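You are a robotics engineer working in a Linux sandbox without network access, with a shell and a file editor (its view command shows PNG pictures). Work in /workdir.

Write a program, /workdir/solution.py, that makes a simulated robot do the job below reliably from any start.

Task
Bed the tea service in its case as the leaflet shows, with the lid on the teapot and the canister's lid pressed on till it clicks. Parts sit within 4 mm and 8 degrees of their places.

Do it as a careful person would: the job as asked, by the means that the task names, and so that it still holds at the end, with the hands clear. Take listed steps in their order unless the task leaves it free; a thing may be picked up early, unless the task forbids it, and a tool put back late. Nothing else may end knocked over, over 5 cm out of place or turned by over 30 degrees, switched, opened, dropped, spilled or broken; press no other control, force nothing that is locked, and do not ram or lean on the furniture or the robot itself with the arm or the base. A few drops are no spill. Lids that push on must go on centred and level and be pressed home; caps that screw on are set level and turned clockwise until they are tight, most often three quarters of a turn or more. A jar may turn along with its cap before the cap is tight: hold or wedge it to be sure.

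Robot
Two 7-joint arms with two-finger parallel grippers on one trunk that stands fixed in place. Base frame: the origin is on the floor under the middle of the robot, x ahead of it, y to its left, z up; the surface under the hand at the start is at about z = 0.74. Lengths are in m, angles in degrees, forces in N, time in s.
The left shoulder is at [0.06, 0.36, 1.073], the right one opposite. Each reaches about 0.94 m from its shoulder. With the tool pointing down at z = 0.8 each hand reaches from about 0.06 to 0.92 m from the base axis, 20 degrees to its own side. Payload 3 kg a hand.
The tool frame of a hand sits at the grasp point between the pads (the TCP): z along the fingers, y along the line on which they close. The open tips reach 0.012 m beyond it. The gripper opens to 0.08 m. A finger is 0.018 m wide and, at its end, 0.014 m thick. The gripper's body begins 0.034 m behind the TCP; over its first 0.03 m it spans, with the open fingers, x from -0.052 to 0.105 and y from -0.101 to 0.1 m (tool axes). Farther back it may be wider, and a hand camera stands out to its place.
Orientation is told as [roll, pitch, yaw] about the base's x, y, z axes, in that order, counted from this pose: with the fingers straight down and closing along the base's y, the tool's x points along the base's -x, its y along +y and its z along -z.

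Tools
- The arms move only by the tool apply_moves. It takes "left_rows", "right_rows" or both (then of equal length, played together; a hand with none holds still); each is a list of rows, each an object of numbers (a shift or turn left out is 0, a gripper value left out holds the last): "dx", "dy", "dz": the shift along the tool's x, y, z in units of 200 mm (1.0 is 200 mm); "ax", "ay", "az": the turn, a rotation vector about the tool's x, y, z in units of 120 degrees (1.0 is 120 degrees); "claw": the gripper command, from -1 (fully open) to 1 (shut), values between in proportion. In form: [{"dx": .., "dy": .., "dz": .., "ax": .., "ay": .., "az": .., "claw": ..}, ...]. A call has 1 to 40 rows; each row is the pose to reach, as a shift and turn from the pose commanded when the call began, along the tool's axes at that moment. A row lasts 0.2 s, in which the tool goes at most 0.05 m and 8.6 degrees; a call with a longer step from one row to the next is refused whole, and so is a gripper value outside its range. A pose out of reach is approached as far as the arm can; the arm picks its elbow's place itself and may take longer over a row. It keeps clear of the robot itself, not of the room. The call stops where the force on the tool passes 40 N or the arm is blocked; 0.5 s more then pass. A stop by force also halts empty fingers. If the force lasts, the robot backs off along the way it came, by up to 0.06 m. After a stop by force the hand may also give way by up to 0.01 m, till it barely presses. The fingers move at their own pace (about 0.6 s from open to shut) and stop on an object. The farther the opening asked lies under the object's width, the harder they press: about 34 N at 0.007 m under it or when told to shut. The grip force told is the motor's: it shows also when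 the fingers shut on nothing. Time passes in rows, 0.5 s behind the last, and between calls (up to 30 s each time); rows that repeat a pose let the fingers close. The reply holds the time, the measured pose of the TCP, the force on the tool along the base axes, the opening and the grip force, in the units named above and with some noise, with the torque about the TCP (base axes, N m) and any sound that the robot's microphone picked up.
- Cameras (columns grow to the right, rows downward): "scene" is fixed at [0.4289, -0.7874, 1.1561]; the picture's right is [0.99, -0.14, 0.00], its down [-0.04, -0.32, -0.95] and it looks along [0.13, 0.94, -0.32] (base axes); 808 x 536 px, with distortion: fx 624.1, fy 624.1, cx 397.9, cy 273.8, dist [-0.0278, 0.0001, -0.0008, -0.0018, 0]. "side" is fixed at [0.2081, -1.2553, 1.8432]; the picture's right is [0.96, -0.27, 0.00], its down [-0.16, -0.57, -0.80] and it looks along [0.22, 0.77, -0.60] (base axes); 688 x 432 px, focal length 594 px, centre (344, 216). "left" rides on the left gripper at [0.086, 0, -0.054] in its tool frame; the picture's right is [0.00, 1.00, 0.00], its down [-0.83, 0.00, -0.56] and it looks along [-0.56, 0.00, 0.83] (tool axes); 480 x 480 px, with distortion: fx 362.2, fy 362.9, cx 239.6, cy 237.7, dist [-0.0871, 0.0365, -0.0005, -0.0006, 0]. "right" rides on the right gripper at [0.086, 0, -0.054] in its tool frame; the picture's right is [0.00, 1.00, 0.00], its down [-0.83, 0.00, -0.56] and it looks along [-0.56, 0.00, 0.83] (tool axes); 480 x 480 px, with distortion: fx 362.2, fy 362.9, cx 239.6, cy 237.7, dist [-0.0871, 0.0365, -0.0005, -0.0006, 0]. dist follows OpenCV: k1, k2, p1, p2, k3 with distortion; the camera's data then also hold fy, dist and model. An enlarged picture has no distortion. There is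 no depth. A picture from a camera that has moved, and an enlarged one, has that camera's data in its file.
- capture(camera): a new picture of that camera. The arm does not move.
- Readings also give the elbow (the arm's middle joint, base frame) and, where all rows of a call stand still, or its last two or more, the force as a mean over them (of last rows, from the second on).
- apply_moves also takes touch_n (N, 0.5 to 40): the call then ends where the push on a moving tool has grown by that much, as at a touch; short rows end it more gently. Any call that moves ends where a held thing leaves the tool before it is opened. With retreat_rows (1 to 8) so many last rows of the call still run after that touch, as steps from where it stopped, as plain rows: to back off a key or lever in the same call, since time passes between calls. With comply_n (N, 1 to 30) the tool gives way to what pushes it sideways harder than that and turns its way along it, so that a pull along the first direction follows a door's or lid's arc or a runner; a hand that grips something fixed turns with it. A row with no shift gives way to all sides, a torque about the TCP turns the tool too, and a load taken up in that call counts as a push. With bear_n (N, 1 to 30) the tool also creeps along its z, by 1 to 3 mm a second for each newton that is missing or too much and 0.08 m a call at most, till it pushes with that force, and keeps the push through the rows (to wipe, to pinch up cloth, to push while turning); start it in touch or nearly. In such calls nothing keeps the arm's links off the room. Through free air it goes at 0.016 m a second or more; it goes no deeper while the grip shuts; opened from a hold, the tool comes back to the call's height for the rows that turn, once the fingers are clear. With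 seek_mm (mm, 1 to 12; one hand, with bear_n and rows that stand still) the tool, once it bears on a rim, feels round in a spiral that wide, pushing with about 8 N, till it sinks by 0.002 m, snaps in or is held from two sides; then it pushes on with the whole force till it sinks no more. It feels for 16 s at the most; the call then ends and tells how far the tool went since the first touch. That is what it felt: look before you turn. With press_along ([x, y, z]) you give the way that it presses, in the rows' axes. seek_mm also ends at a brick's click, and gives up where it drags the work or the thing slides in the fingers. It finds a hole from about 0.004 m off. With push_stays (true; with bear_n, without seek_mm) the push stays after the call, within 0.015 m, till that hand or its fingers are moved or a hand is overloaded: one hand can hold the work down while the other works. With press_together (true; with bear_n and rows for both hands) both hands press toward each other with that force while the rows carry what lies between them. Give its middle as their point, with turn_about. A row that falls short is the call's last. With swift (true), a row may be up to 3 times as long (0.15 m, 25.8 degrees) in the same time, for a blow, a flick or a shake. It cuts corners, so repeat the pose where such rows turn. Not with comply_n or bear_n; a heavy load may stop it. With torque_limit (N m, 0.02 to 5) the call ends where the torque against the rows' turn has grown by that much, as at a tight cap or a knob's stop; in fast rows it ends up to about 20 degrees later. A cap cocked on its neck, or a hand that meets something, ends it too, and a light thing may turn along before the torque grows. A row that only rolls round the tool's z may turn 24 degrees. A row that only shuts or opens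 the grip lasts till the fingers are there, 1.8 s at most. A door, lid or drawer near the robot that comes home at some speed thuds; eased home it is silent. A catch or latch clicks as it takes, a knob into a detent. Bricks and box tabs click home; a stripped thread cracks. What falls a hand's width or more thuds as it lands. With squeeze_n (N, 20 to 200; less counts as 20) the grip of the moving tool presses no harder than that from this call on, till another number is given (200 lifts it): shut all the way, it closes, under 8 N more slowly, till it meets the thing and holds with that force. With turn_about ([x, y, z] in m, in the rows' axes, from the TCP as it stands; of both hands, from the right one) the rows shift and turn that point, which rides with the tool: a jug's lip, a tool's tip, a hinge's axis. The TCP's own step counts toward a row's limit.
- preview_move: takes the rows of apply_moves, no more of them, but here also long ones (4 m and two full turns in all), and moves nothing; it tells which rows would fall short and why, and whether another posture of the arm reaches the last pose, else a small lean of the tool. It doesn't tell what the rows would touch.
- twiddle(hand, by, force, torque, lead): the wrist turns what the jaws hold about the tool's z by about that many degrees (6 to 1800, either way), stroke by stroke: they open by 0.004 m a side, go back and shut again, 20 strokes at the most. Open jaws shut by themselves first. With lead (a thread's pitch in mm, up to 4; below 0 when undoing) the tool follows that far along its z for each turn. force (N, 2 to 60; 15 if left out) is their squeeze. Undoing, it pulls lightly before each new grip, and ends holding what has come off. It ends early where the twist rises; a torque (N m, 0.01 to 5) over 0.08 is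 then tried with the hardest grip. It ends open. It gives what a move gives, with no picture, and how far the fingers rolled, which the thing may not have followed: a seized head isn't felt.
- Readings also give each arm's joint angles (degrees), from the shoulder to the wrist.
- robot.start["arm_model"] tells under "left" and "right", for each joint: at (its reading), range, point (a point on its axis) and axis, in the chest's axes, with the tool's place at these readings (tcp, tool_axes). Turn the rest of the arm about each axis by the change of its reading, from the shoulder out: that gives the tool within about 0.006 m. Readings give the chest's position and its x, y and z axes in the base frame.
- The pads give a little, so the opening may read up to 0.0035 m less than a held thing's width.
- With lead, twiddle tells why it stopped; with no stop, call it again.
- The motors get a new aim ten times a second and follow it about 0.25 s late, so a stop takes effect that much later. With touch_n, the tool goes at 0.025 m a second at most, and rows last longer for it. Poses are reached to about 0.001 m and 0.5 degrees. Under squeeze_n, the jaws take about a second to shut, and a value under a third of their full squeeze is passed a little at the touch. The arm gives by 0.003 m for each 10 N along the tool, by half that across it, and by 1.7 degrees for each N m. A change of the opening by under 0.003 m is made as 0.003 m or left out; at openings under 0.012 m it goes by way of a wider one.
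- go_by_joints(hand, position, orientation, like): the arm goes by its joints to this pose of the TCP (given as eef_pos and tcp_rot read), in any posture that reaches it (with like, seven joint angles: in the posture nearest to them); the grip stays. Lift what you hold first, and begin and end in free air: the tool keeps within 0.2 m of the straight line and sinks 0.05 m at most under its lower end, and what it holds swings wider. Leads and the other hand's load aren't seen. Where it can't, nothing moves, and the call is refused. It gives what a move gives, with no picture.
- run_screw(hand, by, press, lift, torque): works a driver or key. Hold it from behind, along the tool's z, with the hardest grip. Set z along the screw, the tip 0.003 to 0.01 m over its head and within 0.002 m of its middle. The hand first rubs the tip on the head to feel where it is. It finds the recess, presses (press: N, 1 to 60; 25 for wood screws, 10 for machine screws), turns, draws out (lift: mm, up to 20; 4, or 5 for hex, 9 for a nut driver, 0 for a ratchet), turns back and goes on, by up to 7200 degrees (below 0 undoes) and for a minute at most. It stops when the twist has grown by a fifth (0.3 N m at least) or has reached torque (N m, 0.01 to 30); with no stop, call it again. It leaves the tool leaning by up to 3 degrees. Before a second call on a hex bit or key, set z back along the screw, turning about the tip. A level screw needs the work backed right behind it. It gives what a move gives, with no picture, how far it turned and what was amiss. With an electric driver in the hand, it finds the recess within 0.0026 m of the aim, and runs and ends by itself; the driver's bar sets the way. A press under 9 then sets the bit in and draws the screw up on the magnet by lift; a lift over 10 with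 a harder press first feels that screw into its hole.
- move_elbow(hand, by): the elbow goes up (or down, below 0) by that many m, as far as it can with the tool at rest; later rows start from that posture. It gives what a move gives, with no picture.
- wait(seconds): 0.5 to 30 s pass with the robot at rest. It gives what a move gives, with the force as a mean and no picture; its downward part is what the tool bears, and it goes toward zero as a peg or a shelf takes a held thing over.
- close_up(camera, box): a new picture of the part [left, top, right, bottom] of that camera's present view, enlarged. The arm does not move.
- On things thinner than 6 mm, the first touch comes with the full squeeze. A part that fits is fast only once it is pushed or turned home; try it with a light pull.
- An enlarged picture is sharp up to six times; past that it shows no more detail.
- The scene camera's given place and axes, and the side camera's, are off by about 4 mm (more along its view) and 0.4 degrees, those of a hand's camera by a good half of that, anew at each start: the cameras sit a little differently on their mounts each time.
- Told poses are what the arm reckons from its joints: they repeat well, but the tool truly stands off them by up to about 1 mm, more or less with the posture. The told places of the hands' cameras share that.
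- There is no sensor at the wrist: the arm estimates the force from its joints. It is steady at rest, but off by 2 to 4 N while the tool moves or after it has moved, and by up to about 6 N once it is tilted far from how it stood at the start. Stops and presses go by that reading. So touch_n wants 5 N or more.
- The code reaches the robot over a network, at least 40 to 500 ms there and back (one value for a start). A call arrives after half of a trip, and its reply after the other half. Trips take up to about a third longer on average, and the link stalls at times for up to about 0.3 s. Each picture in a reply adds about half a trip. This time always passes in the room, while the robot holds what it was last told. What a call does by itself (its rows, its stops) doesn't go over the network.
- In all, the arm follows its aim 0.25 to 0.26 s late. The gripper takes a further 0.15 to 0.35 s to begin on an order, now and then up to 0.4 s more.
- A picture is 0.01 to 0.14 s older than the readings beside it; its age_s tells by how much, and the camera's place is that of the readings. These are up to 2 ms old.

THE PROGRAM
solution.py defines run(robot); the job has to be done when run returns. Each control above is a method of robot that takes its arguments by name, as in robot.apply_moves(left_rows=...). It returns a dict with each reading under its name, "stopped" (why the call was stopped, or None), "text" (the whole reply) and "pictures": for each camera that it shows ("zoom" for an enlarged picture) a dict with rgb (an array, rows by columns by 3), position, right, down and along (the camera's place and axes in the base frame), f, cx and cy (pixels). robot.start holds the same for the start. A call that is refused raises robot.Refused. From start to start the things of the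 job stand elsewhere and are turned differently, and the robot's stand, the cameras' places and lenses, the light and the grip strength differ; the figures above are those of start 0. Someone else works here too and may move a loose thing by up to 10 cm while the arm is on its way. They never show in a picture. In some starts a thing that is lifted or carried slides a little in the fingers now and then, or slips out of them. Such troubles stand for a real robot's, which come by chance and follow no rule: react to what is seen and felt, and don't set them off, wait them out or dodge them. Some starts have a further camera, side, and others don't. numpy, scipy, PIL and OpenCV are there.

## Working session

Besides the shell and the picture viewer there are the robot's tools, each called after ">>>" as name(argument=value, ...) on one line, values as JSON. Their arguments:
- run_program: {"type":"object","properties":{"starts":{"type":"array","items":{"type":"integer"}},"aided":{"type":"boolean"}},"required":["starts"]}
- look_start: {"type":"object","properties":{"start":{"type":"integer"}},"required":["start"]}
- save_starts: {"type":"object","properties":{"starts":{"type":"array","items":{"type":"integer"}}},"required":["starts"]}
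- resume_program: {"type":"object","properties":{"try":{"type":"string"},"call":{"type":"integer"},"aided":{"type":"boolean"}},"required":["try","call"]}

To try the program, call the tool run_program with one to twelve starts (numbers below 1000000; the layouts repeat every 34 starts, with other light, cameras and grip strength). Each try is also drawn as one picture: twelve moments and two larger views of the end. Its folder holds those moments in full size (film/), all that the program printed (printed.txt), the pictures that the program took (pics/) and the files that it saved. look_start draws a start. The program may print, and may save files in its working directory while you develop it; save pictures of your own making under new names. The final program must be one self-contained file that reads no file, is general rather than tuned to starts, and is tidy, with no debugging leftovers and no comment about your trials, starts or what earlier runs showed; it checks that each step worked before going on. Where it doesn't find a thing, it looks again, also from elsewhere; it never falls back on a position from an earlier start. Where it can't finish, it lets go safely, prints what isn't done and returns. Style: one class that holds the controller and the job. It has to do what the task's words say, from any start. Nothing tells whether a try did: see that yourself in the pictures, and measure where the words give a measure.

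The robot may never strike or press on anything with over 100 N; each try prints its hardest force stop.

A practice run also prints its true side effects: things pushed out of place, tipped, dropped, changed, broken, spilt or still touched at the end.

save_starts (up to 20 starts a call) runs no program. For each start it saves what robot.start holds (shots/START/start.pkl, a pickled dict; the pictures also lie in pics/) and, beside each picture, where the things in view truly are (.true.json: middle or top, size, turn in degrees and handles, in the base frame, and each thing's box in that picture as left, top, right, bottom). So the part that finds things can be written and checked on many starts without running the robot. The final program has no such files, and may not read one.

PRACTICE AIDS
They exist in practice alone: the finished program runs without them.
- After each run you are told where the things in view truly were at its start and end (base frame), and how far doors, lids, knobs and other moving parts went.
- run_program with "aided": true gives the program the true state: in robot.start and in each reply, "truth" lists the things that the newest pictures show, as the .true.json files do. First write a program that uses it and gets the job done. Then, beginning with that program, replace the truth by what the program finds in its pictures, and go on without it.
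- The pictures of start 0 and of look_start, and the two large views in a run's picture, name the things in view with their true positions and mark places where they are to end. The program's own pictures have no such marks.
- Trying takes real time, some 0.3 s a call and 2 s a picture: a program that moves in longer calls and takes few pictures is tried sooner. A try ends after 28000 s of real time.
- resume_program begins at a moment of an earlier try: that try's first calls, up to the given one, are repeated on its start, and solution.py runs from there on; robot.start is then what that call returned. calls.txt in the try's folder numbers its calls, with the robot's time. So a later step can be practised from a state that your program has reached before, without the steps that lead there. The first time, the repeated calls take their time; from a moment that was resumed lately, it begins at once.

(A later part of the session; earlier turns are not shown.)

```bash
cd /workdir; cat src/30_finding.py; cat src/40_hands.py
```

```text
# ---------------------------------------------------------------- finding things

CELL = 4 * MM
MAP = np.mgrid[0.15:1.25:CELL, -0.65:0.75:CELL].transpose(1, 2, 0)


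def top_map(views, colour, z):
    """The plane at height z from above: 1 where the colour shows, -1 where not, 0 if unseen."""
    total, seen = 0, 0
    for view in views:
        pixels = project(view, np.dstack([MAP, np.full(MAP.shape[:2], z)]))
        shown = shows(view, pixels)
        total = total + shown * (2 * sample(np.float32(colours(view)[colour]), pixels) - 1)
        seen = seen + shown
    return np.float32(total / np.maximum(seen, 1))


def search(views, kind, yaws):
    """Where on the table a large thing's pattern of colour fits best, and how well (to 1)."""
    maps = {z: top_map(views, kind.colour, TABLE + z) for z in set(kind.marks[:, 2])}
    weights = np.where(kind.marked, 0.5 / kind.marked.sum(), -0.5 / (~kind.marked).sum())
    half = math.ceil(np.linalg.norm(kind.marks[:, :2], axis=1).max() / CELL)
    found = []
    for yaw in yaws:
        cells = np.round(place(upright(0, 0, 0, yaw), kind.marks)[:, :2] / CELL).astype(int) + half
        scores = 0
        for z, plane in maps.items():
            kernel, level = np.zeros((2 * half + 1,) * 2, np.float32), kind.marks[:, 2] == z
            np.add.at(kernel, tuple(cells[level].T), weights[level])
            scores = scores + cv2.filter2D(plane, -1, kernel, borderType=cv2.BORDER_CONSTANT)
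        best = np.unravel_index(scores.argmax(), scores.shape)
        found.append((float(scores[best]), upright(*MAP[best], TABLE, yaw)))
    return max(found, key=lambda pair: pair[0])


def fit_limbs(view, kind, at):
    """Turns a part till its limbs cover the colour that shows beside its body.
    Also gives by how much this fits better than the other way round."""
    beside = (silhouette(view, [place(at, kind.solid)], 2) | view.hidden) == 0
    beside &= silhouette(view, [place(at, lathe([(56, 0), (56, kind.height / MM)]))]) > 0
    seen, scale = colours(view)[kind.colour] & beside, scale_at(view, place(at, kind.grip * UP))
    yaws, scores = np.arange(-180, 180, 3), []
    for yaw in yaws:
        drawn = np.zeros_like(view.hidden)
        for middle, radius in kind.tubes:
            pixels = np.int32(np.round(project(view, place(at @ upright(0, 0, 0, yaw), middle))))
            cv2.polylines(drawn, [pixels], False, 1, math.ceil(2 * radius.mean() * scale))
        drawn = (drawn > 0) & beside
        scores.append((drawn & seen).sum() / max((drawn | seen).sum(), 1))
    if max(scores) < 0.3:
        return at, 0
    best = np.argmax(scores + 0.08 * (np.abs(yaws) < 20))
    lead = scores[best] - np.max(np.array(scores)[np.abs(wrap(yaws - yaws[best])) > 90])
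    return at @ upright(0, 0, 0, yaws[best]), lead


def fit_standing(view, kind, guess, reach, yaws=(0,)):
    """Fits a part that stands within reach of a guess, turned from it by one of these yaws."""
    slid = [slide(view, kind, guess @ upright(0, 0, 0, yaw), reach) for yaw in yaws]
    guess, lead = max(slid, key=lambda pair: pair[0])[1], 0
    if kind.tubes:
        guess, lead = fit_limbs(view, kind, guess)
    lean = 4 if kind.tilt % 180 else 0.5
    found = fit(view, kind, guess, (5, 5, 1, lean, lean, 8 if kind.period else 0.01), 3 * MM)
    height = kind.grip if kind.tilt else kind.height
    top = place(found.pose, height * UP)
    x, y, _ = point_at(view, project(view, top), guess[2, 3] + height, top)
    found.pose, found.lead = upright(x, y, guess[2, 3], yaw_of(found.pose)), lead
    return found


def likeness(view, kind, found):
    """How well a fitted part shows, by its edges and by its colour (to 1)."""
    inside = (silhouette(view, [place(found.pose, kind.solid)]) > 0) & (view.hidden == 0)
    coloured = (colours(view)[kind.colour] & inside).sum() / max(inside.sum(), 1)
    return found.quality * min(1, coloured / kind.tint) ** 2 * min(1, found.share / 0.8) ** 2


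def spot_parts(view, name, kinds):
    """Where a part with one of these shapes may stand in this view, and how well it fits there."""
    mask = np.uint8(colours(view)[kinds[0].colour] & (view.hidden == 0))
    mask = cv2.morphologyEx(mask, cv2.MORPH_CLOSE, np.ones((5, 5), np.uint8))
    count, blobs, stats, middles = cv2.connectedComponentsWithStats(mask)
    for blob, kind in itertools.product(range(1, count), kinds):
        x, y, z = point_at(view, middles[blob], TABLE + 0.6 * kind.height)
        size = math.sqrt(stats[blob, cv2.CC_STAT_AREA]) / scale_at(view, (x, y, z))
        if 12 * MM < size < 80 * MM and 0.15 < x < 1.05:
            yaws = range(0, kind.period or 1, 12)
            found = fit_standing(view, kind, upright(x, y, TABLE), 22 * MM, yaws)
            explained = silhouette(view, solids_of(kind, found.pose), 2)[blobs == blob].mean()
            yield Record(name=name, kind=kind, pose=found.pose,
                         score=likeness(view, kind, found) * explained)


def agreement(views, part):
    """How many edge points speak for a part, less those against it, in the views that show it."""
    fits = [(view, fit_standing(view, part.kind, part.pose, 4 * MM)) for view in views]
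    votes = [(likeness(view, part.kind, found) - 0.5) * found.support / found.quality
             for view, found in fits if found.share > 0.6 and found.quality]
    return sum(votes) / max(len(votes), 1)


def find_lump(views, kind, case):
    """The middle of a part that lies anyhow on the case, x along its length, or None.
    It is known by the space that has its colour from several sides."""
    x, y, _ = np.moveaxis(place(inverse(case), np.dstack([MAP, 0 * MAP[..., 0]])), 2, 0)
    heights = TABLE + np.arange(FOAM + 2, FOAM + 60, 4) * MM
    votes = np.array([sum(top_map([view], kind.on_foam, z) for view in views) for z in heights])
    lumps, count = ndimage.label((votes > 1.5) & (np.abs(x) < 0.175) & (np.abs(y) < 0.12))
    sizes = np.bincount(lumps.ravel())[1:]
    if not count or sizes.max() < 70:
        return None
    level, row, column = np.nonzero(lumps == sizes.argmax() + 1)
    (xx, xy), (_, yy) = np.cov(MAP[row, column].T)
    yaw = math.degrees(math.atan2(2 * xy, xx - yy)) / 2
    return upright(*MAP[row, column].mean(axis=0), heights[level].mean() - 4 * MM, yaw)


def find_flat(views, kinds, case):
    """The foot of a round part that lies flat on the foam, known by its edges, or None."""
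    parts = []
    for kind, x, y in itertools.product(kinds, range(-120, 121, 40), (-60, -20, 20, 60)):
        guess = case @ upright(x * MM, y * MM, FOAM * MM)
        fits = [(view, fit_standing(view, kind, guess, 22 * MM)) for view in views[:2]]
        parts += [Record(kind=kind, pose=found.pose) for view, found in fits
                  if likeness(view, kind, found) > 0.5]
    best = max(parts, key=lambda part: agreement(views, part), default=None)
    return best.pose if best and agreement(views, best) > 8 else None


def fit_mount(sightings, case):
    """The camera's true place on its hand, and the case's, from fits in several views."""
    def poses(values):
        return (pose(values[:3] * MM, turn(values[3:6])),
                case @ upright(values[6] * MM, values[7] * MM, 0, values[8]))

    def misses(values):
        mount, at = poses(values)
        return np.concatenate([values[:6] / (3, 3, 3, 0.3, 0.3, 0.3)] + [
            np.sum((project(view, place(at, found.points), view.told @ mount) - found.pixels)
                   * found.normal, axis=1) * math.sqrt(30 / len(found.points))
            for view, found in sightings])

    values = least_squares(misses, np.zeros(9), diff_step=None, method="lm").x
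    return *poses(values), float(np.sqrt(np.sum(misses(values)[6:] ** 2) / 30 / len(sightings)))


def best_fit(fits):
    return max(fits, key=lambda found: found.support)


def fit_held(view, kind, tool, inside):
    """Fits a part in the fingers, where it may have shifted, sunk or (less likely) swung."""
    guess, axes, yaw = tool @ inside, tool[:3, :3], 2 if kind.period else 0.01
    best = best_fit(fit(view, kind, start, (2, 2, 1.2, 0.5, 1, yaw), 1.5 * MM, axes)
                    for start in (guess, slide(view, kind, guess, 3.5 * MM)[1]))
    if best.quality > 0.85:
        return best
    to_beat = 1.25 * best.support
    for swung, sunk in itertools.product((0, -10, 10), (-3, 0, 3, 6, 10)):
        start = nudged(guess, np.array([0, 0, sunk, 0, swung, 0]), axes, place(tool, 4 * MM * UP))
        found = fit(view, kind, slide(view, kind, start, 7 * MM)[1],
                    (2, 2, 2, 1, 5 if swung else 1, yaw), 1.5 * MM, axes)
        support = found.support * (0.8 if swung else 1)
        off_middle = place(inverse(tool) @ found.pose, (kind.grip - 7 * MM) * UP)[1]
        if support > to_beat and found.quality > 0.6 and abs(off_middle) < 2.5 * MM:
            best, to_beat = found, support
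    return best


# ---------------------------------------------------------------- the arms and hands

SIDES = {"left": 1, "right": -1}
DOWN = np.diag([-1.0, 1.0, -1.0])
EYE = np.array([86, 0, -54]) * MM
SIGHT = np.array([-0.5623, 0, 0.827])
TIP = 12.2 * MM
OPEN = 0.08
PITCHES = (0, 10, 20, 30, -8, -16, -24, -30)
UNTWISTED = [-25, -20, -18, 146, -8, 54, -40]


def fingers(tool, opening):
    """The convex bodies that make up the two fingers."""
    pieces = []
    for side in (-1, 1):
        y = side * opening / 2 / MM
        pieces += [block((-9.5, 9.5), (y, y + side * 15), (-9, 12.2)),
                   np.vstack([block((-10, 10), (y + side * 6, y + side * 15), (-6,)),
                              block((-11, 11), (y + side * 11, y + side * 28), (-30, -45))])]
    return [place(tool, body) for body in pieces]


def hand_points(opening):
    """Points on those faces of a hand that may meet things, in the tool's frame."""
    y = opening / 2 / MM
    half = np.vstack([block((-9, 0, 9), (y, y + 7, y + 14), (12.2,)),
                      block((-10, 0, 10), (y + 15,), (-6,)), block((-11, 0, 11), (y + 28,), (-30,)),
                      block((-20, 0, 20), range(0, 101, 10), (-34,)),
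                      block((-32, 32), range(0, 101, 20), (-60,)),
                      block((-52,), (0, 20), (-60, -110)), block((98,), (0, 13), (-46,)),
                      block((78,), (0, 13), (-58,)), block((114,), (0, 13), (-66,)),
                      circle(55, -130, 12) * MM, circle(55, -210, 12) * MM])
    return np.vstack([half, half * (1, -1, 1)])


def column_gap(points, columns):
    """The least distance from points to upright cylinders (x, y, radius, top)."""
    level = np.linalg.norm(points[:, None, :2] - columns[:, :2], axis=2) - columns[:, 2]
    return np.maximum(level, points[:, None, 2] - columns[:, 3]).min()


def tool_at(position, yaw, roll=0.0, pitch=0.0):
    """A tool pose whose camera looks along yaw; a pitch above 0 raises the camera."""
    return pose(position, turn(yaw * UP) @ turn((roll, pitch, 0)) @ DOWN)


def looking_at(point, distance, yaw, pitch):
    tool = tool_at(point, yaw, 0, pitch)
    return shifted(tool, -tool[:3, :3] @ (EYE + SIGHT * distance))


def shoulder(hand):
    return np.array([0.06, 0.36 * SIDES[hand], 1.073])


def to_polar(hand, tool):
    """Radius and bearing from the shoulder, height, the wrist's twist, roll and pitch."""
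    x, y, _ = tool[:3, 3] - shoulder(hand)
    bearing, axes = math.degrees(math.atan2(y, x)), tool[:3, :3] @ DOWN
    yaw = yaw_of(axes)
    roll, pitch, _ = Rotation.from_matrix(turn(-yaw * UP) @ axes).as_rotvec(degrees=True)
    twist = wrap(yaw - bearing + 45 * SIDES[hand])
    return np.array([math.hypot(x, y), bearing, tool[2, 3], twist, roll, pitch])


def from_polar(hand, values):
    radius, bearing, z, twist, roll, pitch = values
    x, y, _ = shoulder(hand) + turn(bearing * UP)[:, 0] * radius
    return tool_at((x, y, z), twist + bearing - 45 * SIDES[hand], roll, pitch)


def stretch(hand, tool):
    """The distance from the shoulder to the wrist."""
    back = -tool[:3, 2]
    flange = tool[:3, 3] + 0.207 * back - shoulder(hand)
    return float(np.linalg.norm(flange - 0.088 * unit(flange - back * (flange @ back))))


def reaches(hand, tool):
    return 0.225 < stretch(hand, tool) < 0.711 and abs(to_polar(hand, tool)[3]) < 150


def straight(start, end, step):
    """Poses along a straight line, no farther apart than a step or than 8 degrees."""
    length = np.linalg.norm((end - start)[:3, 3])
    count = math.ceil(max(length / step, angle_between(start, end) / 8, 1))
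    return [between(start, end, row / count) for row in range(1, count + 1)]


def swing(hand, start, end, step):
    """Poses along an arc about the shoulder, between two polar poses."""
    coarse = [from_polar(hand, values) for values in np.linspace(start, end, 9)]
    rows = max(max(np.linalg.norm(b[:3, 3] - a[:3, 3]) / step, angle_between(a, b) / 8)
               for a, b in zip(coarse, coarse[1:]))
    return [from_polar(hand, values)
            for values in np.linspace(start, end, math.ceil(8 * rows) + 1)[1:]]


def as_row(step):
    """A row of apply_moves from a pose in the tool's frame."""
    values = np.r_[step[:3, 3] / 0.2, Rotation.from_matrix(step[:3, :3]).as_rotvec(degrees=True) / 120]
    return dict(zip(("dx", "dy", "dz", "ax", "ay", "az"), values.tolist()))


def righting_pitch(kind, inside):
    """The hand's pitch at which a fallen part, held like this, would be upright."""
    x, _, z = inside[:3, :3] @ turn((0, -kind.tilt, 0)) @ UP
    return math.degrees(math.atan2(x, -z)) % 360


def grips_of(kind):
    """The ways to hold a part: the tool's pose in the part's frame, and its lean."""
    rolls = (0, -6, 6, -11, 11) if kind.period else (0,)
    for heading, roll, pitch in itertools.product(kind.headings, rolls, PITCHES):
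        grip = tool_at(kind.grip * UP, heading, roll, pitch)
        dip = -place(grip, block((-9, 9), (0,), (TIP / MM,)))[:, 2].min() + kind.grip - TIP
        yield shifted(grip, dip * UP), math.hypot(roll, max(pitch, -1.8 * pitch))
```

```bash
cd /workdir; cat -n src/50_job.py | sed -n 1,480p
```

```text
     1	
     2	
     3	# ---------------------------------------------------------------- the job
     4	
     5	CARRY = 85 * MM
     6	TOUCH = 7.0
     7	LOOKOUTS = [("left", 0.5, 0.33), ("left", 0.8, 0.3), ("right", 0.8, -0.15), ("right", 0.5, -0.2),
     8	            ("right", 0.45, 0.0), ("right", 0.75, -0.4), ("left", 0.75, 0.1), ("left", 0.7, 0.55),
     9	            ("left", 0.4, 0.5), ("right", 0.4, -0.4)]
    10	
    11	
    12	class TeaPacker:
    13	    """Drives the two arms and beds the tea service with them.
    14	
    15	    A LookupError means that something is not as it was thought to be; the step is then
    16	    taken up again from what can be seen. A RuntimeError ends the job.
    17	    """
    18	
    19	    def __init__(self, robot):
    20	        self.robot = robot
    21	        self.reading = robot.start
    22	        self.aim = {hand: self.tool(hand) for hand in SIDES}
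    23	        self.mount = {hand: np.eye(4) for hand in SIDES}
    24	        self.wide = {hand: [robot.start["pictures"][hand]] for hand in SIDES}
    25	        self.white = {}
    26	        self.active = self.case = self.leaflet = self.held = self.stray = self.last_seen = None
    27	        self.case_known = self.clicked = False
    28	        self.surveys = 0
    29	        self.loose = []
    30	        self.bedded = {}
    31	        self.upset = set()
    32	        self.doubted = []
    33	        self.checked = {}
    34	
    35	    # ------------------------------------------------------------ moving
    36	
    37	    def tool(self, hand):
    38	        axes = Rotation.from_euler("xyz", self.reading[hand + "_tcp_rot"], degrees=True)
    39	        return pose(self.reading[hand + "_eef_pos"], axes.as_matrix() @ DOWN)
    40	
    41	    def opening(self, hand):
    42	        return self.reading[hand + "_gripper_width"]
    43	
    44	    def play(self, hand, path, opening=None, **limits):
    45	        """Moves along these poses; False where the arm was stopped or fell short."""
    46	        claw = {} if opening is None else {"claw": 1 - 2 * min(opening / OPEN, 1)}
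    47	        halted = False
    48	        while path and not halted:
    49	            start = self.aim[hand]
    50	            count = 40 if all(angle_between(start, p) < 165 for p in path[:40]) else 20
    51	            piece, path = path[:count], path[count:]
    52	            rows = [{**as_row(inverse(start) @ p), **claw} for p in piece]
    53	            self.reading = self.robot.apply_moves(**{hand + "_rows": rows}, **limits)
    54	            self.clicked |= "snap" in self.reading["text"]
    55	            halted = bool(self.reading["stopped"]) or "out of reach" in self.reading["text"]
    56	            # Rows count from the commanded pose, which the reading shows unless it presses.
    57	            tool, pressing = self.tool(hand), limits or piece[-1] is start
    58	            if halted or "bear_n" in limits:
    59	                self.aim[hand] = tool
    60	            elif np.linalg.norm((tool - piece[-1])[:3, 3]) < 2.2 * MM:
    61	                self.aim[hand] = between(piece[-1], tool, 0.35)
    62	            else:
    63	                self.aim[hand] = piece[-1] if pressing else tool
    64	            self.check_grip()
    65	        return not halted
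    66	
    67	    def check_grip(self):
    68	        part = self.held
    69	        if part and ("left the tool" in self.reading["text"]
    70	                     or self.opening(part.hand) < 0.6 * part.width):
    71	            self.held = None
    72	            self.lose(part, self.tool(part.hand), "slipped out of the fingers")
    73	
    74	    def move(self, hand, goal, step=0.04, **limits):
    75	        return self.play(hand, straight(self.aim[hand], goal, step), **limits)
    76	
    77	    def set_fingers(self, hand, opening):
    78	        return self.play(hand, [self.aim[hand]], opening)
    79	
    80	    def open_fingers(self, hand, opening):
    81	        """Opens the fingers, easing off a little each time that something stops them."""
    82	        for _ in range(5):
    83	            if self.set_fingers(hand, opening) and self.opening(hand) > opening - 3 * MM:
    84	                return
    85	            self.move(hand, shifted(self.aim[hand], 1.5 * MM * UP))
    86	        raise RuntimeError(f"the {hand} fingers do not open")
    87	
    88	    def lift(self, hand, height=CARRY):
    89	        """Raises the hand till it and its load are this far over the table."""
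    90	        points = hand_points(self.opening(hand))
    91	        if self.held and self.held.hand == hand:
    92	            points = np.vstack([points, *solids_of(self.held.kind, self.held.pose)])
    93	        rise = TABLE + height - place(self.aim[hand], points)[:, 2].min()
    94	        if rise > 2 * MM:
    95	            self.move(hand, shifted(self.aim[hand], rise * UP), 0.025)
    96	
    97	    def travel(self, hand, goal, opening=None):
    98	        """Takes the other hand out of the way, and this one to a pose in free air."""
    99	        for other in set(SIDES) - {hand}:
   100	            self.park(other)
   101	        self.active = hand
   102	        if abs(self.reading[hand + "_joint angles"][0]) > 80 and not self.held:
   103	            self.untwist(hand)
   104	        for height in (CARRY, 2 * CARRY):
   105	            self.lift(hand, height)
   106	            self.swing_to(hand, goal, opening)
   107	            if apart(self.aim[hand], goal) < 6 * MM and angle_between(self.aim[hand], goal) < 4:
   108	                return
   109	        raise LookupError(f"the {hand} hand did not get there")
   110	
   111	    def swing_to(self, hand, goal, opening=None):
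   112	        """Swings the hand about its shoulder, drawing it in on the way if that is needed."""
   113	        start, end = to_polar(hand, self.aim[hand]), to_polar(hand, goal)
   114	        routes = []
   115	        for limit in (1.0, 0.7, 0.55):
   116	            near = [np.r_[min(values[0], limit), values[1:]] for values in (start, end)]
   117	            stops = [start, *near, end]
   118	            path = [p for a, b in zip(stops, stops[1:]) for p in swing(hand, a, b, 0.04)]
   119	            margin = min((min(self.leaflet_gap(place(p, hand_points(OPEN))) - 15 * MM,
   120	                              0.714 - stretch(hand, p), 0) for p in path[1:-1]), default=0)
   121	            routes.append((margin, path))
   122	        self.play(hand, max(routes, key=lambda route: route[0])[1] + [goal], opening)
   123	
   124	    def park(self, hand):
   125	        rest = from_polar(hand, (0.42, 42 * SIDES[hand], 1.03, 0, 0, 0))
   126	        if apart(self.aim[hand], rest) > 0.02:
   127	            self.lift(hand, 0.12)
   128	            self.swing_to(hand, rest)
   129	
   130	    def untwist(self, hand):
   131	        """Brings an arm whose shoulder has wound itself up back to its usual posture."""
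   132	        self.park(hand)
   133	        self.reading = self.robot.go_by_joints(
   134	            hand=hand, position=list(self.reading[hand + "_eef_pos"]),
   135	            orientation=list(self.reading[hand + "_tcp_rot"]), like=UNTWISTED)
   136	        self.aim[hand] = self.tool(hand)
   137	
   138	    # ------------------------------------------------------------ looking
   139	
   140	    def look(self, hand, wide=False):
   141	        picture = self.robot.capture(camera=hand)["pictures"][hand]
   142	        if wide:
   143	            self.wide[hand].append(picture)
   144	            self.white[hand] = table_colour(self.wide[hand])
   145	        view = make_view(picture, self.white[hand], self.mount[hand])
   146	        return without(view, fingers(self.tool(hand), self.opening(hand)))
   147	
   148	    def viewpoints(self, hand, point, distance, pitches):
   149	        """The tool's poses from which this hand can look down at a point, with their yaws."""
   150	        for yaw, pitch in itertools.product(range(0, 360, 15), pitches):
   151	            tool = looking_at(point, distance, yaw, pitch)
   152	            points = place(tool, hand_points(OPEN))
   153	            if reaches(hand, tool) and self.leaflet_gap(points) > 0.03 and points[:, 0].max() < 0.95:
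   154	                yield yaw, tool
   155	
   156	    def views_of(self, point, distance, yaws):
   157	        """Looks down at a point along each of these yaws in turn, as nearly as a hand can."""
   158	        options = [(hand, yaw, tool) for hand in SIDES
   159	                   for yaw, tool in self.viewpoints(hand, point, distance, (10, -5, 25))]
   160	        for wish in yaws if options else ():
   161	            hand, _, tool = min(options, key=lambda option: abs(wrap(option[1] - wish))
   162	                                + 40 * (option[0] != self.active))
   163	            self.travel(hand, tool, OPEN)
   164	            yield self.look(hand)
   165	
   166	    def bedded_parts(self, but=None):
   167	        return [Record(kind=SHAPES[STEPS[step][0]], pose=self.case @ at)
   168	                for step, at in self.bedded.items() if step != but]
   169	
   170	    def missing(self):
   171	        """The names of the parts that are neither bedded nor known to lie somewhere."""
   172	        names = [name for step, (name, _, _) in enumerate(STEPS) if step not in self.bedded]
   173	        for part in self.loose:
   174	            names.remove(part.name)
   175	        return names
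   176	
   177	    def forget(self, part):
   178	        self.loose = [other for other in self.loose if other is not part]
   179	
   180	    def lose_track(self, part, last_seen):
   181	        self.forget(part)
   182	        self.upset.add(part.name)
   183	        self.last_seen = np.r_[last_seen[:2, 3], TABLE]
   184	
   185	    def lose(self, part, last_seen, why):
   186	        self.lose_track(part, last_seen)
   187	        raise LookupError(f"the {part.name} {why}")
   188	
   189	    def survey(self):
   190	        """Looks over the table from above until everything is found."""
   191	        views, self.stray, self.last_seen = [], None, None
   192	        self.surveys += 1
   193	        for hand, x, y in LOOKOUTS:
   194	            self.travel(hand, looking_at((x, y, TABLE), 0.46, 0, 25 if x < 0.6 else 15), OPEN)
   195	            views.append(self.look(hand, wide=True))
   196	            if len(views) >= 4 and self.take_stock(views):
   197	                break
   198	        if self.case is None:
   199	            raise RuntimeError("the case was not found")
   200	        self.upset.update(self.missing())
   201	        self.note_parts(views)
   202	        if not self.case_known:
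   203	            self.case_known = any([self.calibrate(hand) for hand in reversed(SIDES)])
   204	        if self.missing():
   205	            self.last_seen = self.case[:3, 3]
   206	
   207	    def take_stock(self, views):
   208	        """Finds the case, the leaflet and the parts in these views; False if any is missing."""
   209	        if not self.case_known:
   210	            score, case = search(views, CASE, range(0, 360, 3))
   211	            if score < 0.45:
   212	                return False
   213	            self.case = case
   214	        bare = [without(view, [place(self.case, CASE.solid)] + bodies(self.bedded_parts()))
   215	                for view in views]
   216	        score, leaflet = search(bare, LEAFLET, range(-135, -44, 3))
   217	        if score > 0.25:
   218	            self.leaflet = leaflet
   219	        self.loose = []
   220	        self.note_parts(views)
   221	        return not self.missing()
   222	
   223	    def look_again(self):
   224	        """Looks from several sides round the place where a part was lost."""
   225	        point, self.last_seen = self.last_seen, None
   226	        bearing = to_polar(self.active, pose(point))[1]
   227	        known, lost, views = self.loose, self.missing(), []
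   228	        for view in self.views_of(point, 0.36, bearing + np.array([0, -100, 100])):
   229	            self.loose = list(known)
   230	            views.append(view)
   231	            self.note_parts(views)
   232	            if not self.missing() and all(part.score > 0.7 and not part.kind.tilt
   233	                                          for part in self.loose[len(known):]):
   234	                return
   235	        for name in lost:
   236	            self.stray = self.find_on_case(views, name, known)
   237	            if self.stray:
   238	                self.loose = known
   239	                return
   240	
   241	    def find_on_case(self, views, name, known):
   242	        """A part that has fallen on the case or leans on it, with the point to grip it at."""
   243	        kind = SHAPES[name]
   244	        alike = [part for part in known + self.bedded_parts()
   245	                 if kind.colour in ("yellow", part.kind.colour)]
   246	        views = [without(view, bodies(alike)) for view in views]
   247	        at = (find_lump(views, kind, self.case) if kind.on_foam
   248	              else find_flat(views, [kind, FALLEN[name][-1]], self.case))
   249	        for part in self.loose[len(known):]:
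   250	            if at is None and part.name == name and self.case_gap(part.pose[:3, 3:].T) < 20 * MM:
   251	                at = part.pose
   252	        if at is None:
   253	            return None
   254	        z = max(at[2, 3], TABLE + (FOAM + 1.5) * MM + TIP)
   255	        lengthwise = 90 if name == "scoop" else 0
   256	        return Record(name=name, kind=kind, pose=upright(*at[:2, 3], z, yaw_of(at) + lengthwise))
   257	
   258	    def note_parts(self, views):
   259	        """Adds the missing parts that these views show to the loose ones."""
   260	        masked = bodies(self.bedded_parts() + self.loose) + [place(self.case, CASE.solid)]
   261	        if self.leaflet is not None:
   262	            masked.append(place(self.leaflet, LEAFLET.solid))
   263	        views, spotted = [without(view, masked) for view in views], []
   264	        for view, name in itertools.product(views, sorted(set(self.missing()))):
   265	            kinds = [SHAPES[name]] + (FALLEN[name] if name in self.upset else [])
   266	            spotted += [part for part in spot_parts(view, name, kinds) if part.score > 0.42]
   267	        spotted.sort(key=lambda part: agreement(views, part) if self.upset else part.score)
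   268	        for part in reversed(spotted):
   269	            free = all(apart(part.pose, other.pose) > 32 * MM for other in self.loose)
   270	            if free and part.name in self.missing():
   271	                self.loose.append(part)
   272	
   273	    def calibrate(self, hand):
   274	        """Measures the case from three sides, and so how the camera sits on the hand."""
   275	        options = [tool for x in (-0.06, 0, 0.06) for distance in (0.23, 0.3) for _, tool in
   276	                   self.viewpoints(hand, place(self.case, (x, 0, FOAM * MM)), distance, [0])]
   277	        options.sort(key=lambda tool: to_polar(hand, tool)[3])
   278	        sightings = []
   279	        for share in (0.15, 0.5, 0.85) if options else ():
   280	            self.travel(hand, options[int(share * len(options))], OPEN)
   281	            view = without(self.look(hand), bodies(self.loose + self.bedded_parts()))
   282	            found = fit(view, CASE, slide(view, CASE, self.case, 10 * MM)[1], (6, 6, 4, 0.5, 0.5, 3))
   283	            if found.quality > 0.6:
   284	                sightings.append((view, found))
   285	        if not sightings:
   286	            return False
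   287	        mount, case, miss = fit_mount(sightings, self.case)
   288	        if miss < 2:
   289	            self.mount[hand], self.case = mount, case
   290	        return miss < 2
   291	
   292	    def follow_case(self, view):
   293	        """Measures the case again, if enough of it shows."""
   294	        view = without(view, bodies(self.bedded_parts() + self.loose))
   295	        found = fit(view, CASE, self.case, (2, 2, 1, 0.1, 0.1, 0.5), 3 * MM)
   296	        if found.quality < 0.6:
   297	            guess = slide(view, CASE, self.case, 12 * MM)[1]
   298	            found = best_fit([found, fit(view, CASE, guess, (4, 4, 1, 0.1, 0.1, 3))])
   299	        if found.quality > 0.6:
   300	            self.case = upright(*found.pose[:2, 3], TABLE, yaw_of(found.pose))
   301	        elif found.share > 0.1:
   302	            self.case_known = False
   303	            raise LookupError("the case is not where it was")
   304	
   305	    def single_out(self, part, view):
   306	        """The view without the other loose parts that stand before this one or have its colour."""
   307	        return without(view, bodies(other for other in self.loose if other is not part and (
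   308	            other.kind.colour == part.kind.colour
   309	            or apart(other.pose, view.camera) < apart(part.pose, view.camera))))
   310	
   311	    def read_heading(self, part):
   312	        """Tells the teapot's spout from its handle, looking at it from the side."""
   313	        sides = sorted((wrap(yaw_of(part.pose) + side) for side in (90, -90)), key=abs)
   314	        for view in self.views_of(place(part.pose, 20 * MM * UP), 0.25, [*sides, sides[0] / 2]):
   315	            view = self.single_out(part, view)
   316	            found = fit_standing(view, part.kind, part.pose, 20 * MM)
   317	            if likeness(view, part.kind, found) > 0.45 and found.lead > 0.12:
   318	                part.pose = found.pose
   319	                return
   320	        self.lose(part, part.pose, "is not where it was")
   321	
   322	    def follow_part(self, hand, part, reach):
   323	        """Measures a loose part again."""
   324	        view = self.single_out(part, self.look(hand))
   325	        found = fit_standing(view, part.kind, part.pose, reach)
   326	        if likeness(view, part.kind, found) < 0.35 and found.quality < 0.65:
   327	            self.lose(part, part.pose, "is not where it was")
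   328	        part.pose = found.pose
   329	
   330	    def follow_held(self):
   331	        """Measures how the held part sits in the fingers, and gives the view past it."""
   332	        part = self.held
   333	        view, tool = self.look(part.hand), self.tool(part.hand)
   334	        found = fit_held(view, part.kind, tool, part.pose)
   335	        if found.quality > 0.5:
   336	            part.pose = inverse(tool) @ found.pose
   337	        else:
   338	            self.set_fingers(part.hand, 0)
   339	        return without(view, solids_of(part.kind, tool @ part.pose))
   340	
   341	    def follow_bedded(self, view, step):
   342	        """Measures a bedded part again; False unless it is seen to sit as it should."""
   343	        kind, seat = SHAPES[STEPS[step][0]], self.seat(step)
   344	        guess = upright(*seat[:3, 3], yaw_of(self.case @ self.bedded[step]))
   345	        shown = Record(**{**vars(kind), "sunk": TABLE + FOAM * MM - seat[2, 3]})
   346	        found = fit(view, shown, guess, (1.5, 1.5, 1.5, 2, 2, 4 if kind.period else 0.01), 3 * MM)
   347	        off = place(found.pose, kind.height / 2 * UP) - place(seat, kind.height / 2 * UP)
   348	        askew = kind.period and abs(wrap(yaw_of(inverse(seat) @ found.pose), kind.period))
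   349	        sits = (found.quality > 0.66 and found.share > 0.4 and np.linalg.norm(off) < 3 * MM
   350	                and max(tilt_of(found.pose), askew) < 4.5)
   351	        if sits:
   352	            self.bedded[step] = inverse(self.case) @ found.pose
   353	        return sits
   354	
   355	    # ------------------------------------------------------------ planning
   356	
   357	    def leaflet_gap(self, points):
   358	        if self.leaflet is None:
   359	            return 1.0
   360	        x, y, z = place(inverse(self.leaflet), points).T
   361	        return np.max([np.abs(x) - 0.21, z - 0.265, 0.5 * z - 0.866 * y], axis=0).min()
   362	
   363	    def case_gap(self, points):
   364	        x, y, z = place(inverse(self.case), points).T
   365	        return np.max([np.abs(x) - 0.145, np.abs(y) - 0.09, z - WALL * MM], axis=0).min()
   366	
   367	    def columns(self, but=None):
   368	        """Upright cylinders (x, y, radius, top) that cover the parts."""
   369	        rows = [np.array([(0.0, 0.0, 0.0, 0.0)])]
   370	        for part in self.loose + self.bedded_parts():
   371	            if part is not but:
   372	                x, y, radius, top = part.kind.columns.T
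   373	                middles = place(part.pose, np.c_[x, y, top])
   374	                rows.append(np.c_[middles[:, :2], radius, middles[:, 2]])
   375	        return np.vstack(rows)
   376	
   377	    def cost(self, hand, tool, kind, opening, columns, in_case):
   378	        """How awkward it is to hold a part with the tool here; infinite if it can't be done."""
   379	        if not (reaches(hand, tool) and 0.225 < stretch(hand, shifted(tool, CARRY * UP)) < 0.711):
   380	            return math.inf
   381	        points = place(tool, hand_points(opening))
   382	        gap = min(column_gap(points, columns), self.leaflet_gap(points) - 8 * MM,
   383	                  1.0 if in_case else self.case_gap(points))
   384	        if gap < 1.5 * MM or points[:, 2].min() < TABLE + 0.5 * MM:
   385	            return math.inf
   386	        eye, middle = place(tool, [EYE, (0, 0, kind.grip * 0.7)])
   387	        in_sight = column_gap(np.linspace(eye, middle, 8)[:-2], columns)
   388	        return (8 * MM / gap + 2 * (in_sight < 10 * MM) + 30 * max(points[:, 0].max() - 0.97, 0)
   389	                + (to_polar(hand, tool)[3] / 150) ** 2 + 40 * max(stretch(hand, tool) - 0.69, 0))
   390	
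   391	    def seat(self, step):
   392	        """Where the foot of a step's part belongs."""
   393	        _, spot, host = STEPS[step]
   394	        x, y, z = np.array(spot) * MM
   395	        if host:
   396	            x, y = self.bedded[step - 1][:2, 3]
   397	        return self.case @ upright(x, y, z)
   398	
   399	    def best_turn(self, hand, kind, grip, spot, yaws, columns, in_case):
   400	        """The cost and the yaw at which a part held in this grip is best set down at a spot."""
   401	        opening = kind.width + (7 if in_case else 18) * MM
   402	        return min((self.cost(hand, spot @ upright(0, 0, 0, yaw) @ grip, kind, opening, columns,
   403	                              in_case), yaw) for yaw in yaws)
   404	
   405	    def seat_turn(self, hand, kind, grip, step):
   406	        columns = self.columns()
   407	        seat = self.seat(step)
   408	        columns = columns[np.linalg.norm(columns[:, :2] - seat[:2, 3], axis=1) > 10 * MM]
   409	        return self.best_turn(hand, kind, grip, seat, range(0, 360, kind.period or 15), columns, True)
   410	
   411	    def pick_options(self, part, upright_only=False):
   412	        columns, kind = self.columns(but=part), part.kind
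   413	        options = [Record(hand=hand, grip=grip, lean=lean, cost=lean / 8 + self.cost(
   414	            hand, part.pose @ grip, kind, kind.width + 18 * MM, columns, False))
   415	            for grip, lean in grips_of(kind) if not (upright_only and lean) for hand in SIDES]
   416	        return sorted((o for o in options if o.cost < math.inf), key=lambda o: o.cost)
   417	
   418	    def direct_plan(self, part, step):
   419	        """The best grip that takes a part straight to its seat, or that rights a fallen one."""
   420	        kind, plans = part.kind, []
   421	        if kind.tilt:
   422	            for option in self.pick_options(part):
   423	                pitch = righting_pitch(kind, inverse(option.grip))
   424	                if pitch < max(kind.tilt, 90) + 1:
   425	                    plans.append((option.cost + max(pitch - 60, 0) / 3, option))
   426	        else:
   427	            choices = self.pick_options(part, True)
   428	            for hand in SIDES:
   429	                options = [o for o in choices if o.hand == hand]
   430	                plans += [(o.cost + self.seat_turn(hand, kind, o.grip, step)[0], o)
   431	                          for o in (options if kind.period else options[:1])]
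   432	        cost, best = min(plans, key=lambda pair: pair[0], default=(math.inf, None))
   433	        if cost == math.inf:
   434	            return None
   435	        return Record(hand=best.hand, grip=best.grip, cost=cost, spot=None)
   436	
   437	    def free_spots(self, part, *near):
   438	        """Places on the table with room for a part, the handiest first."""
   439	        columns, spots = self.columns(but=part), []
   440	        for x, y in itertools.product(np.arange(0.33, 0.76, 0.03), np.arange(-0.42, 0.52, 0.03)):
   441	            foot = np.array([(x, y, TABLE)])
   442	            room = min(column_gap(foot, columns), self.case_gap(foot), self.leaflet_gap(foot))
   443	            if room > 45 * MM + np.abs(part.kind.columns[:, :2]).max():
   444	                spot = upright(x, y, TABLE)
   445	                spots.append((sum(apart(spot, at) for at in near) - 4 * min(room, 0.11), spot))
   446	        return [spot for _, spot in sorted(spots, key=lambda pair: pair[0])]
   447	
   448	    def stopover(self, hand, part, grip, step):
   449	        """A place on the table that this grip reaches and from which the part can go on."""
   450	        columns, kind = self.columns(but=part), part.kind
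   451	        for spot in self.free_spots(part, part.pose, self.seat(step)):
   452	            turns = sorted((self.best_turn(hand, kind, grip, spot, [yaw], columns, False)
   453	                            for yaw in range(0, 360, 30)))
   454	            for cost, yaw in turns[:8 if kind.period else 1]:
   455	                moved = Record(kind=kind, pose=spot @ upright(0, 0, 0, yaw))
   456	                if cost < 3 and self.direct_plan(moved, step):
   457	                    return moved.pose
   458	        return None
   459	
   460	    def righting_spot(self):
   461	        """Where the held part is let go, tipped as far toward upright as the hand can tip it."""
   462	        part, columns = self.held, self.columns()
   463	        level = round(righting_pitch(part.kind, part.pose))
   464	        for pitch in range(min(level, 90), -1, -1):
   465	            tool = tool_at((0, 0, 0), 0, 0, pitch)
   466	            foot = np.vstack(solids_of(part.kind, tool @ part.pose))[:, 2].min()
   467	            heel = place(tool, hand_points(OPEN))[:, 2].min()
   468	            if heel > foot or level - pitch >= part.kind.topples:
   469	                break
   470	        height = max(-foot, 3.5 * MM - heel)
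   471	        for spot in self.free_spots(part, part.home, pose((0.5, 0.1 * SIDES[part.hand], 0))):
   472	            for aside in (0, -20, 20, -40, 40):
   473	                tool = tool_at(place(spot, height * UP), to_polar(part.hand, spot)[1] + aside, 0, pitch)
   474	                if self.cost(part.hand, tool, part.kind, OPEN, columns, False) < 2:
   475	                    return tool @ part.pose
   476	        raise LookupError(f"there is no room to right the {part.name}")
   477	
   478	    def plan(self, part, step):
   479	        """Which hand takes the part how, and where it is set down first if it has to be."""
   480	        plan = self.direct_plan(part, step)
```

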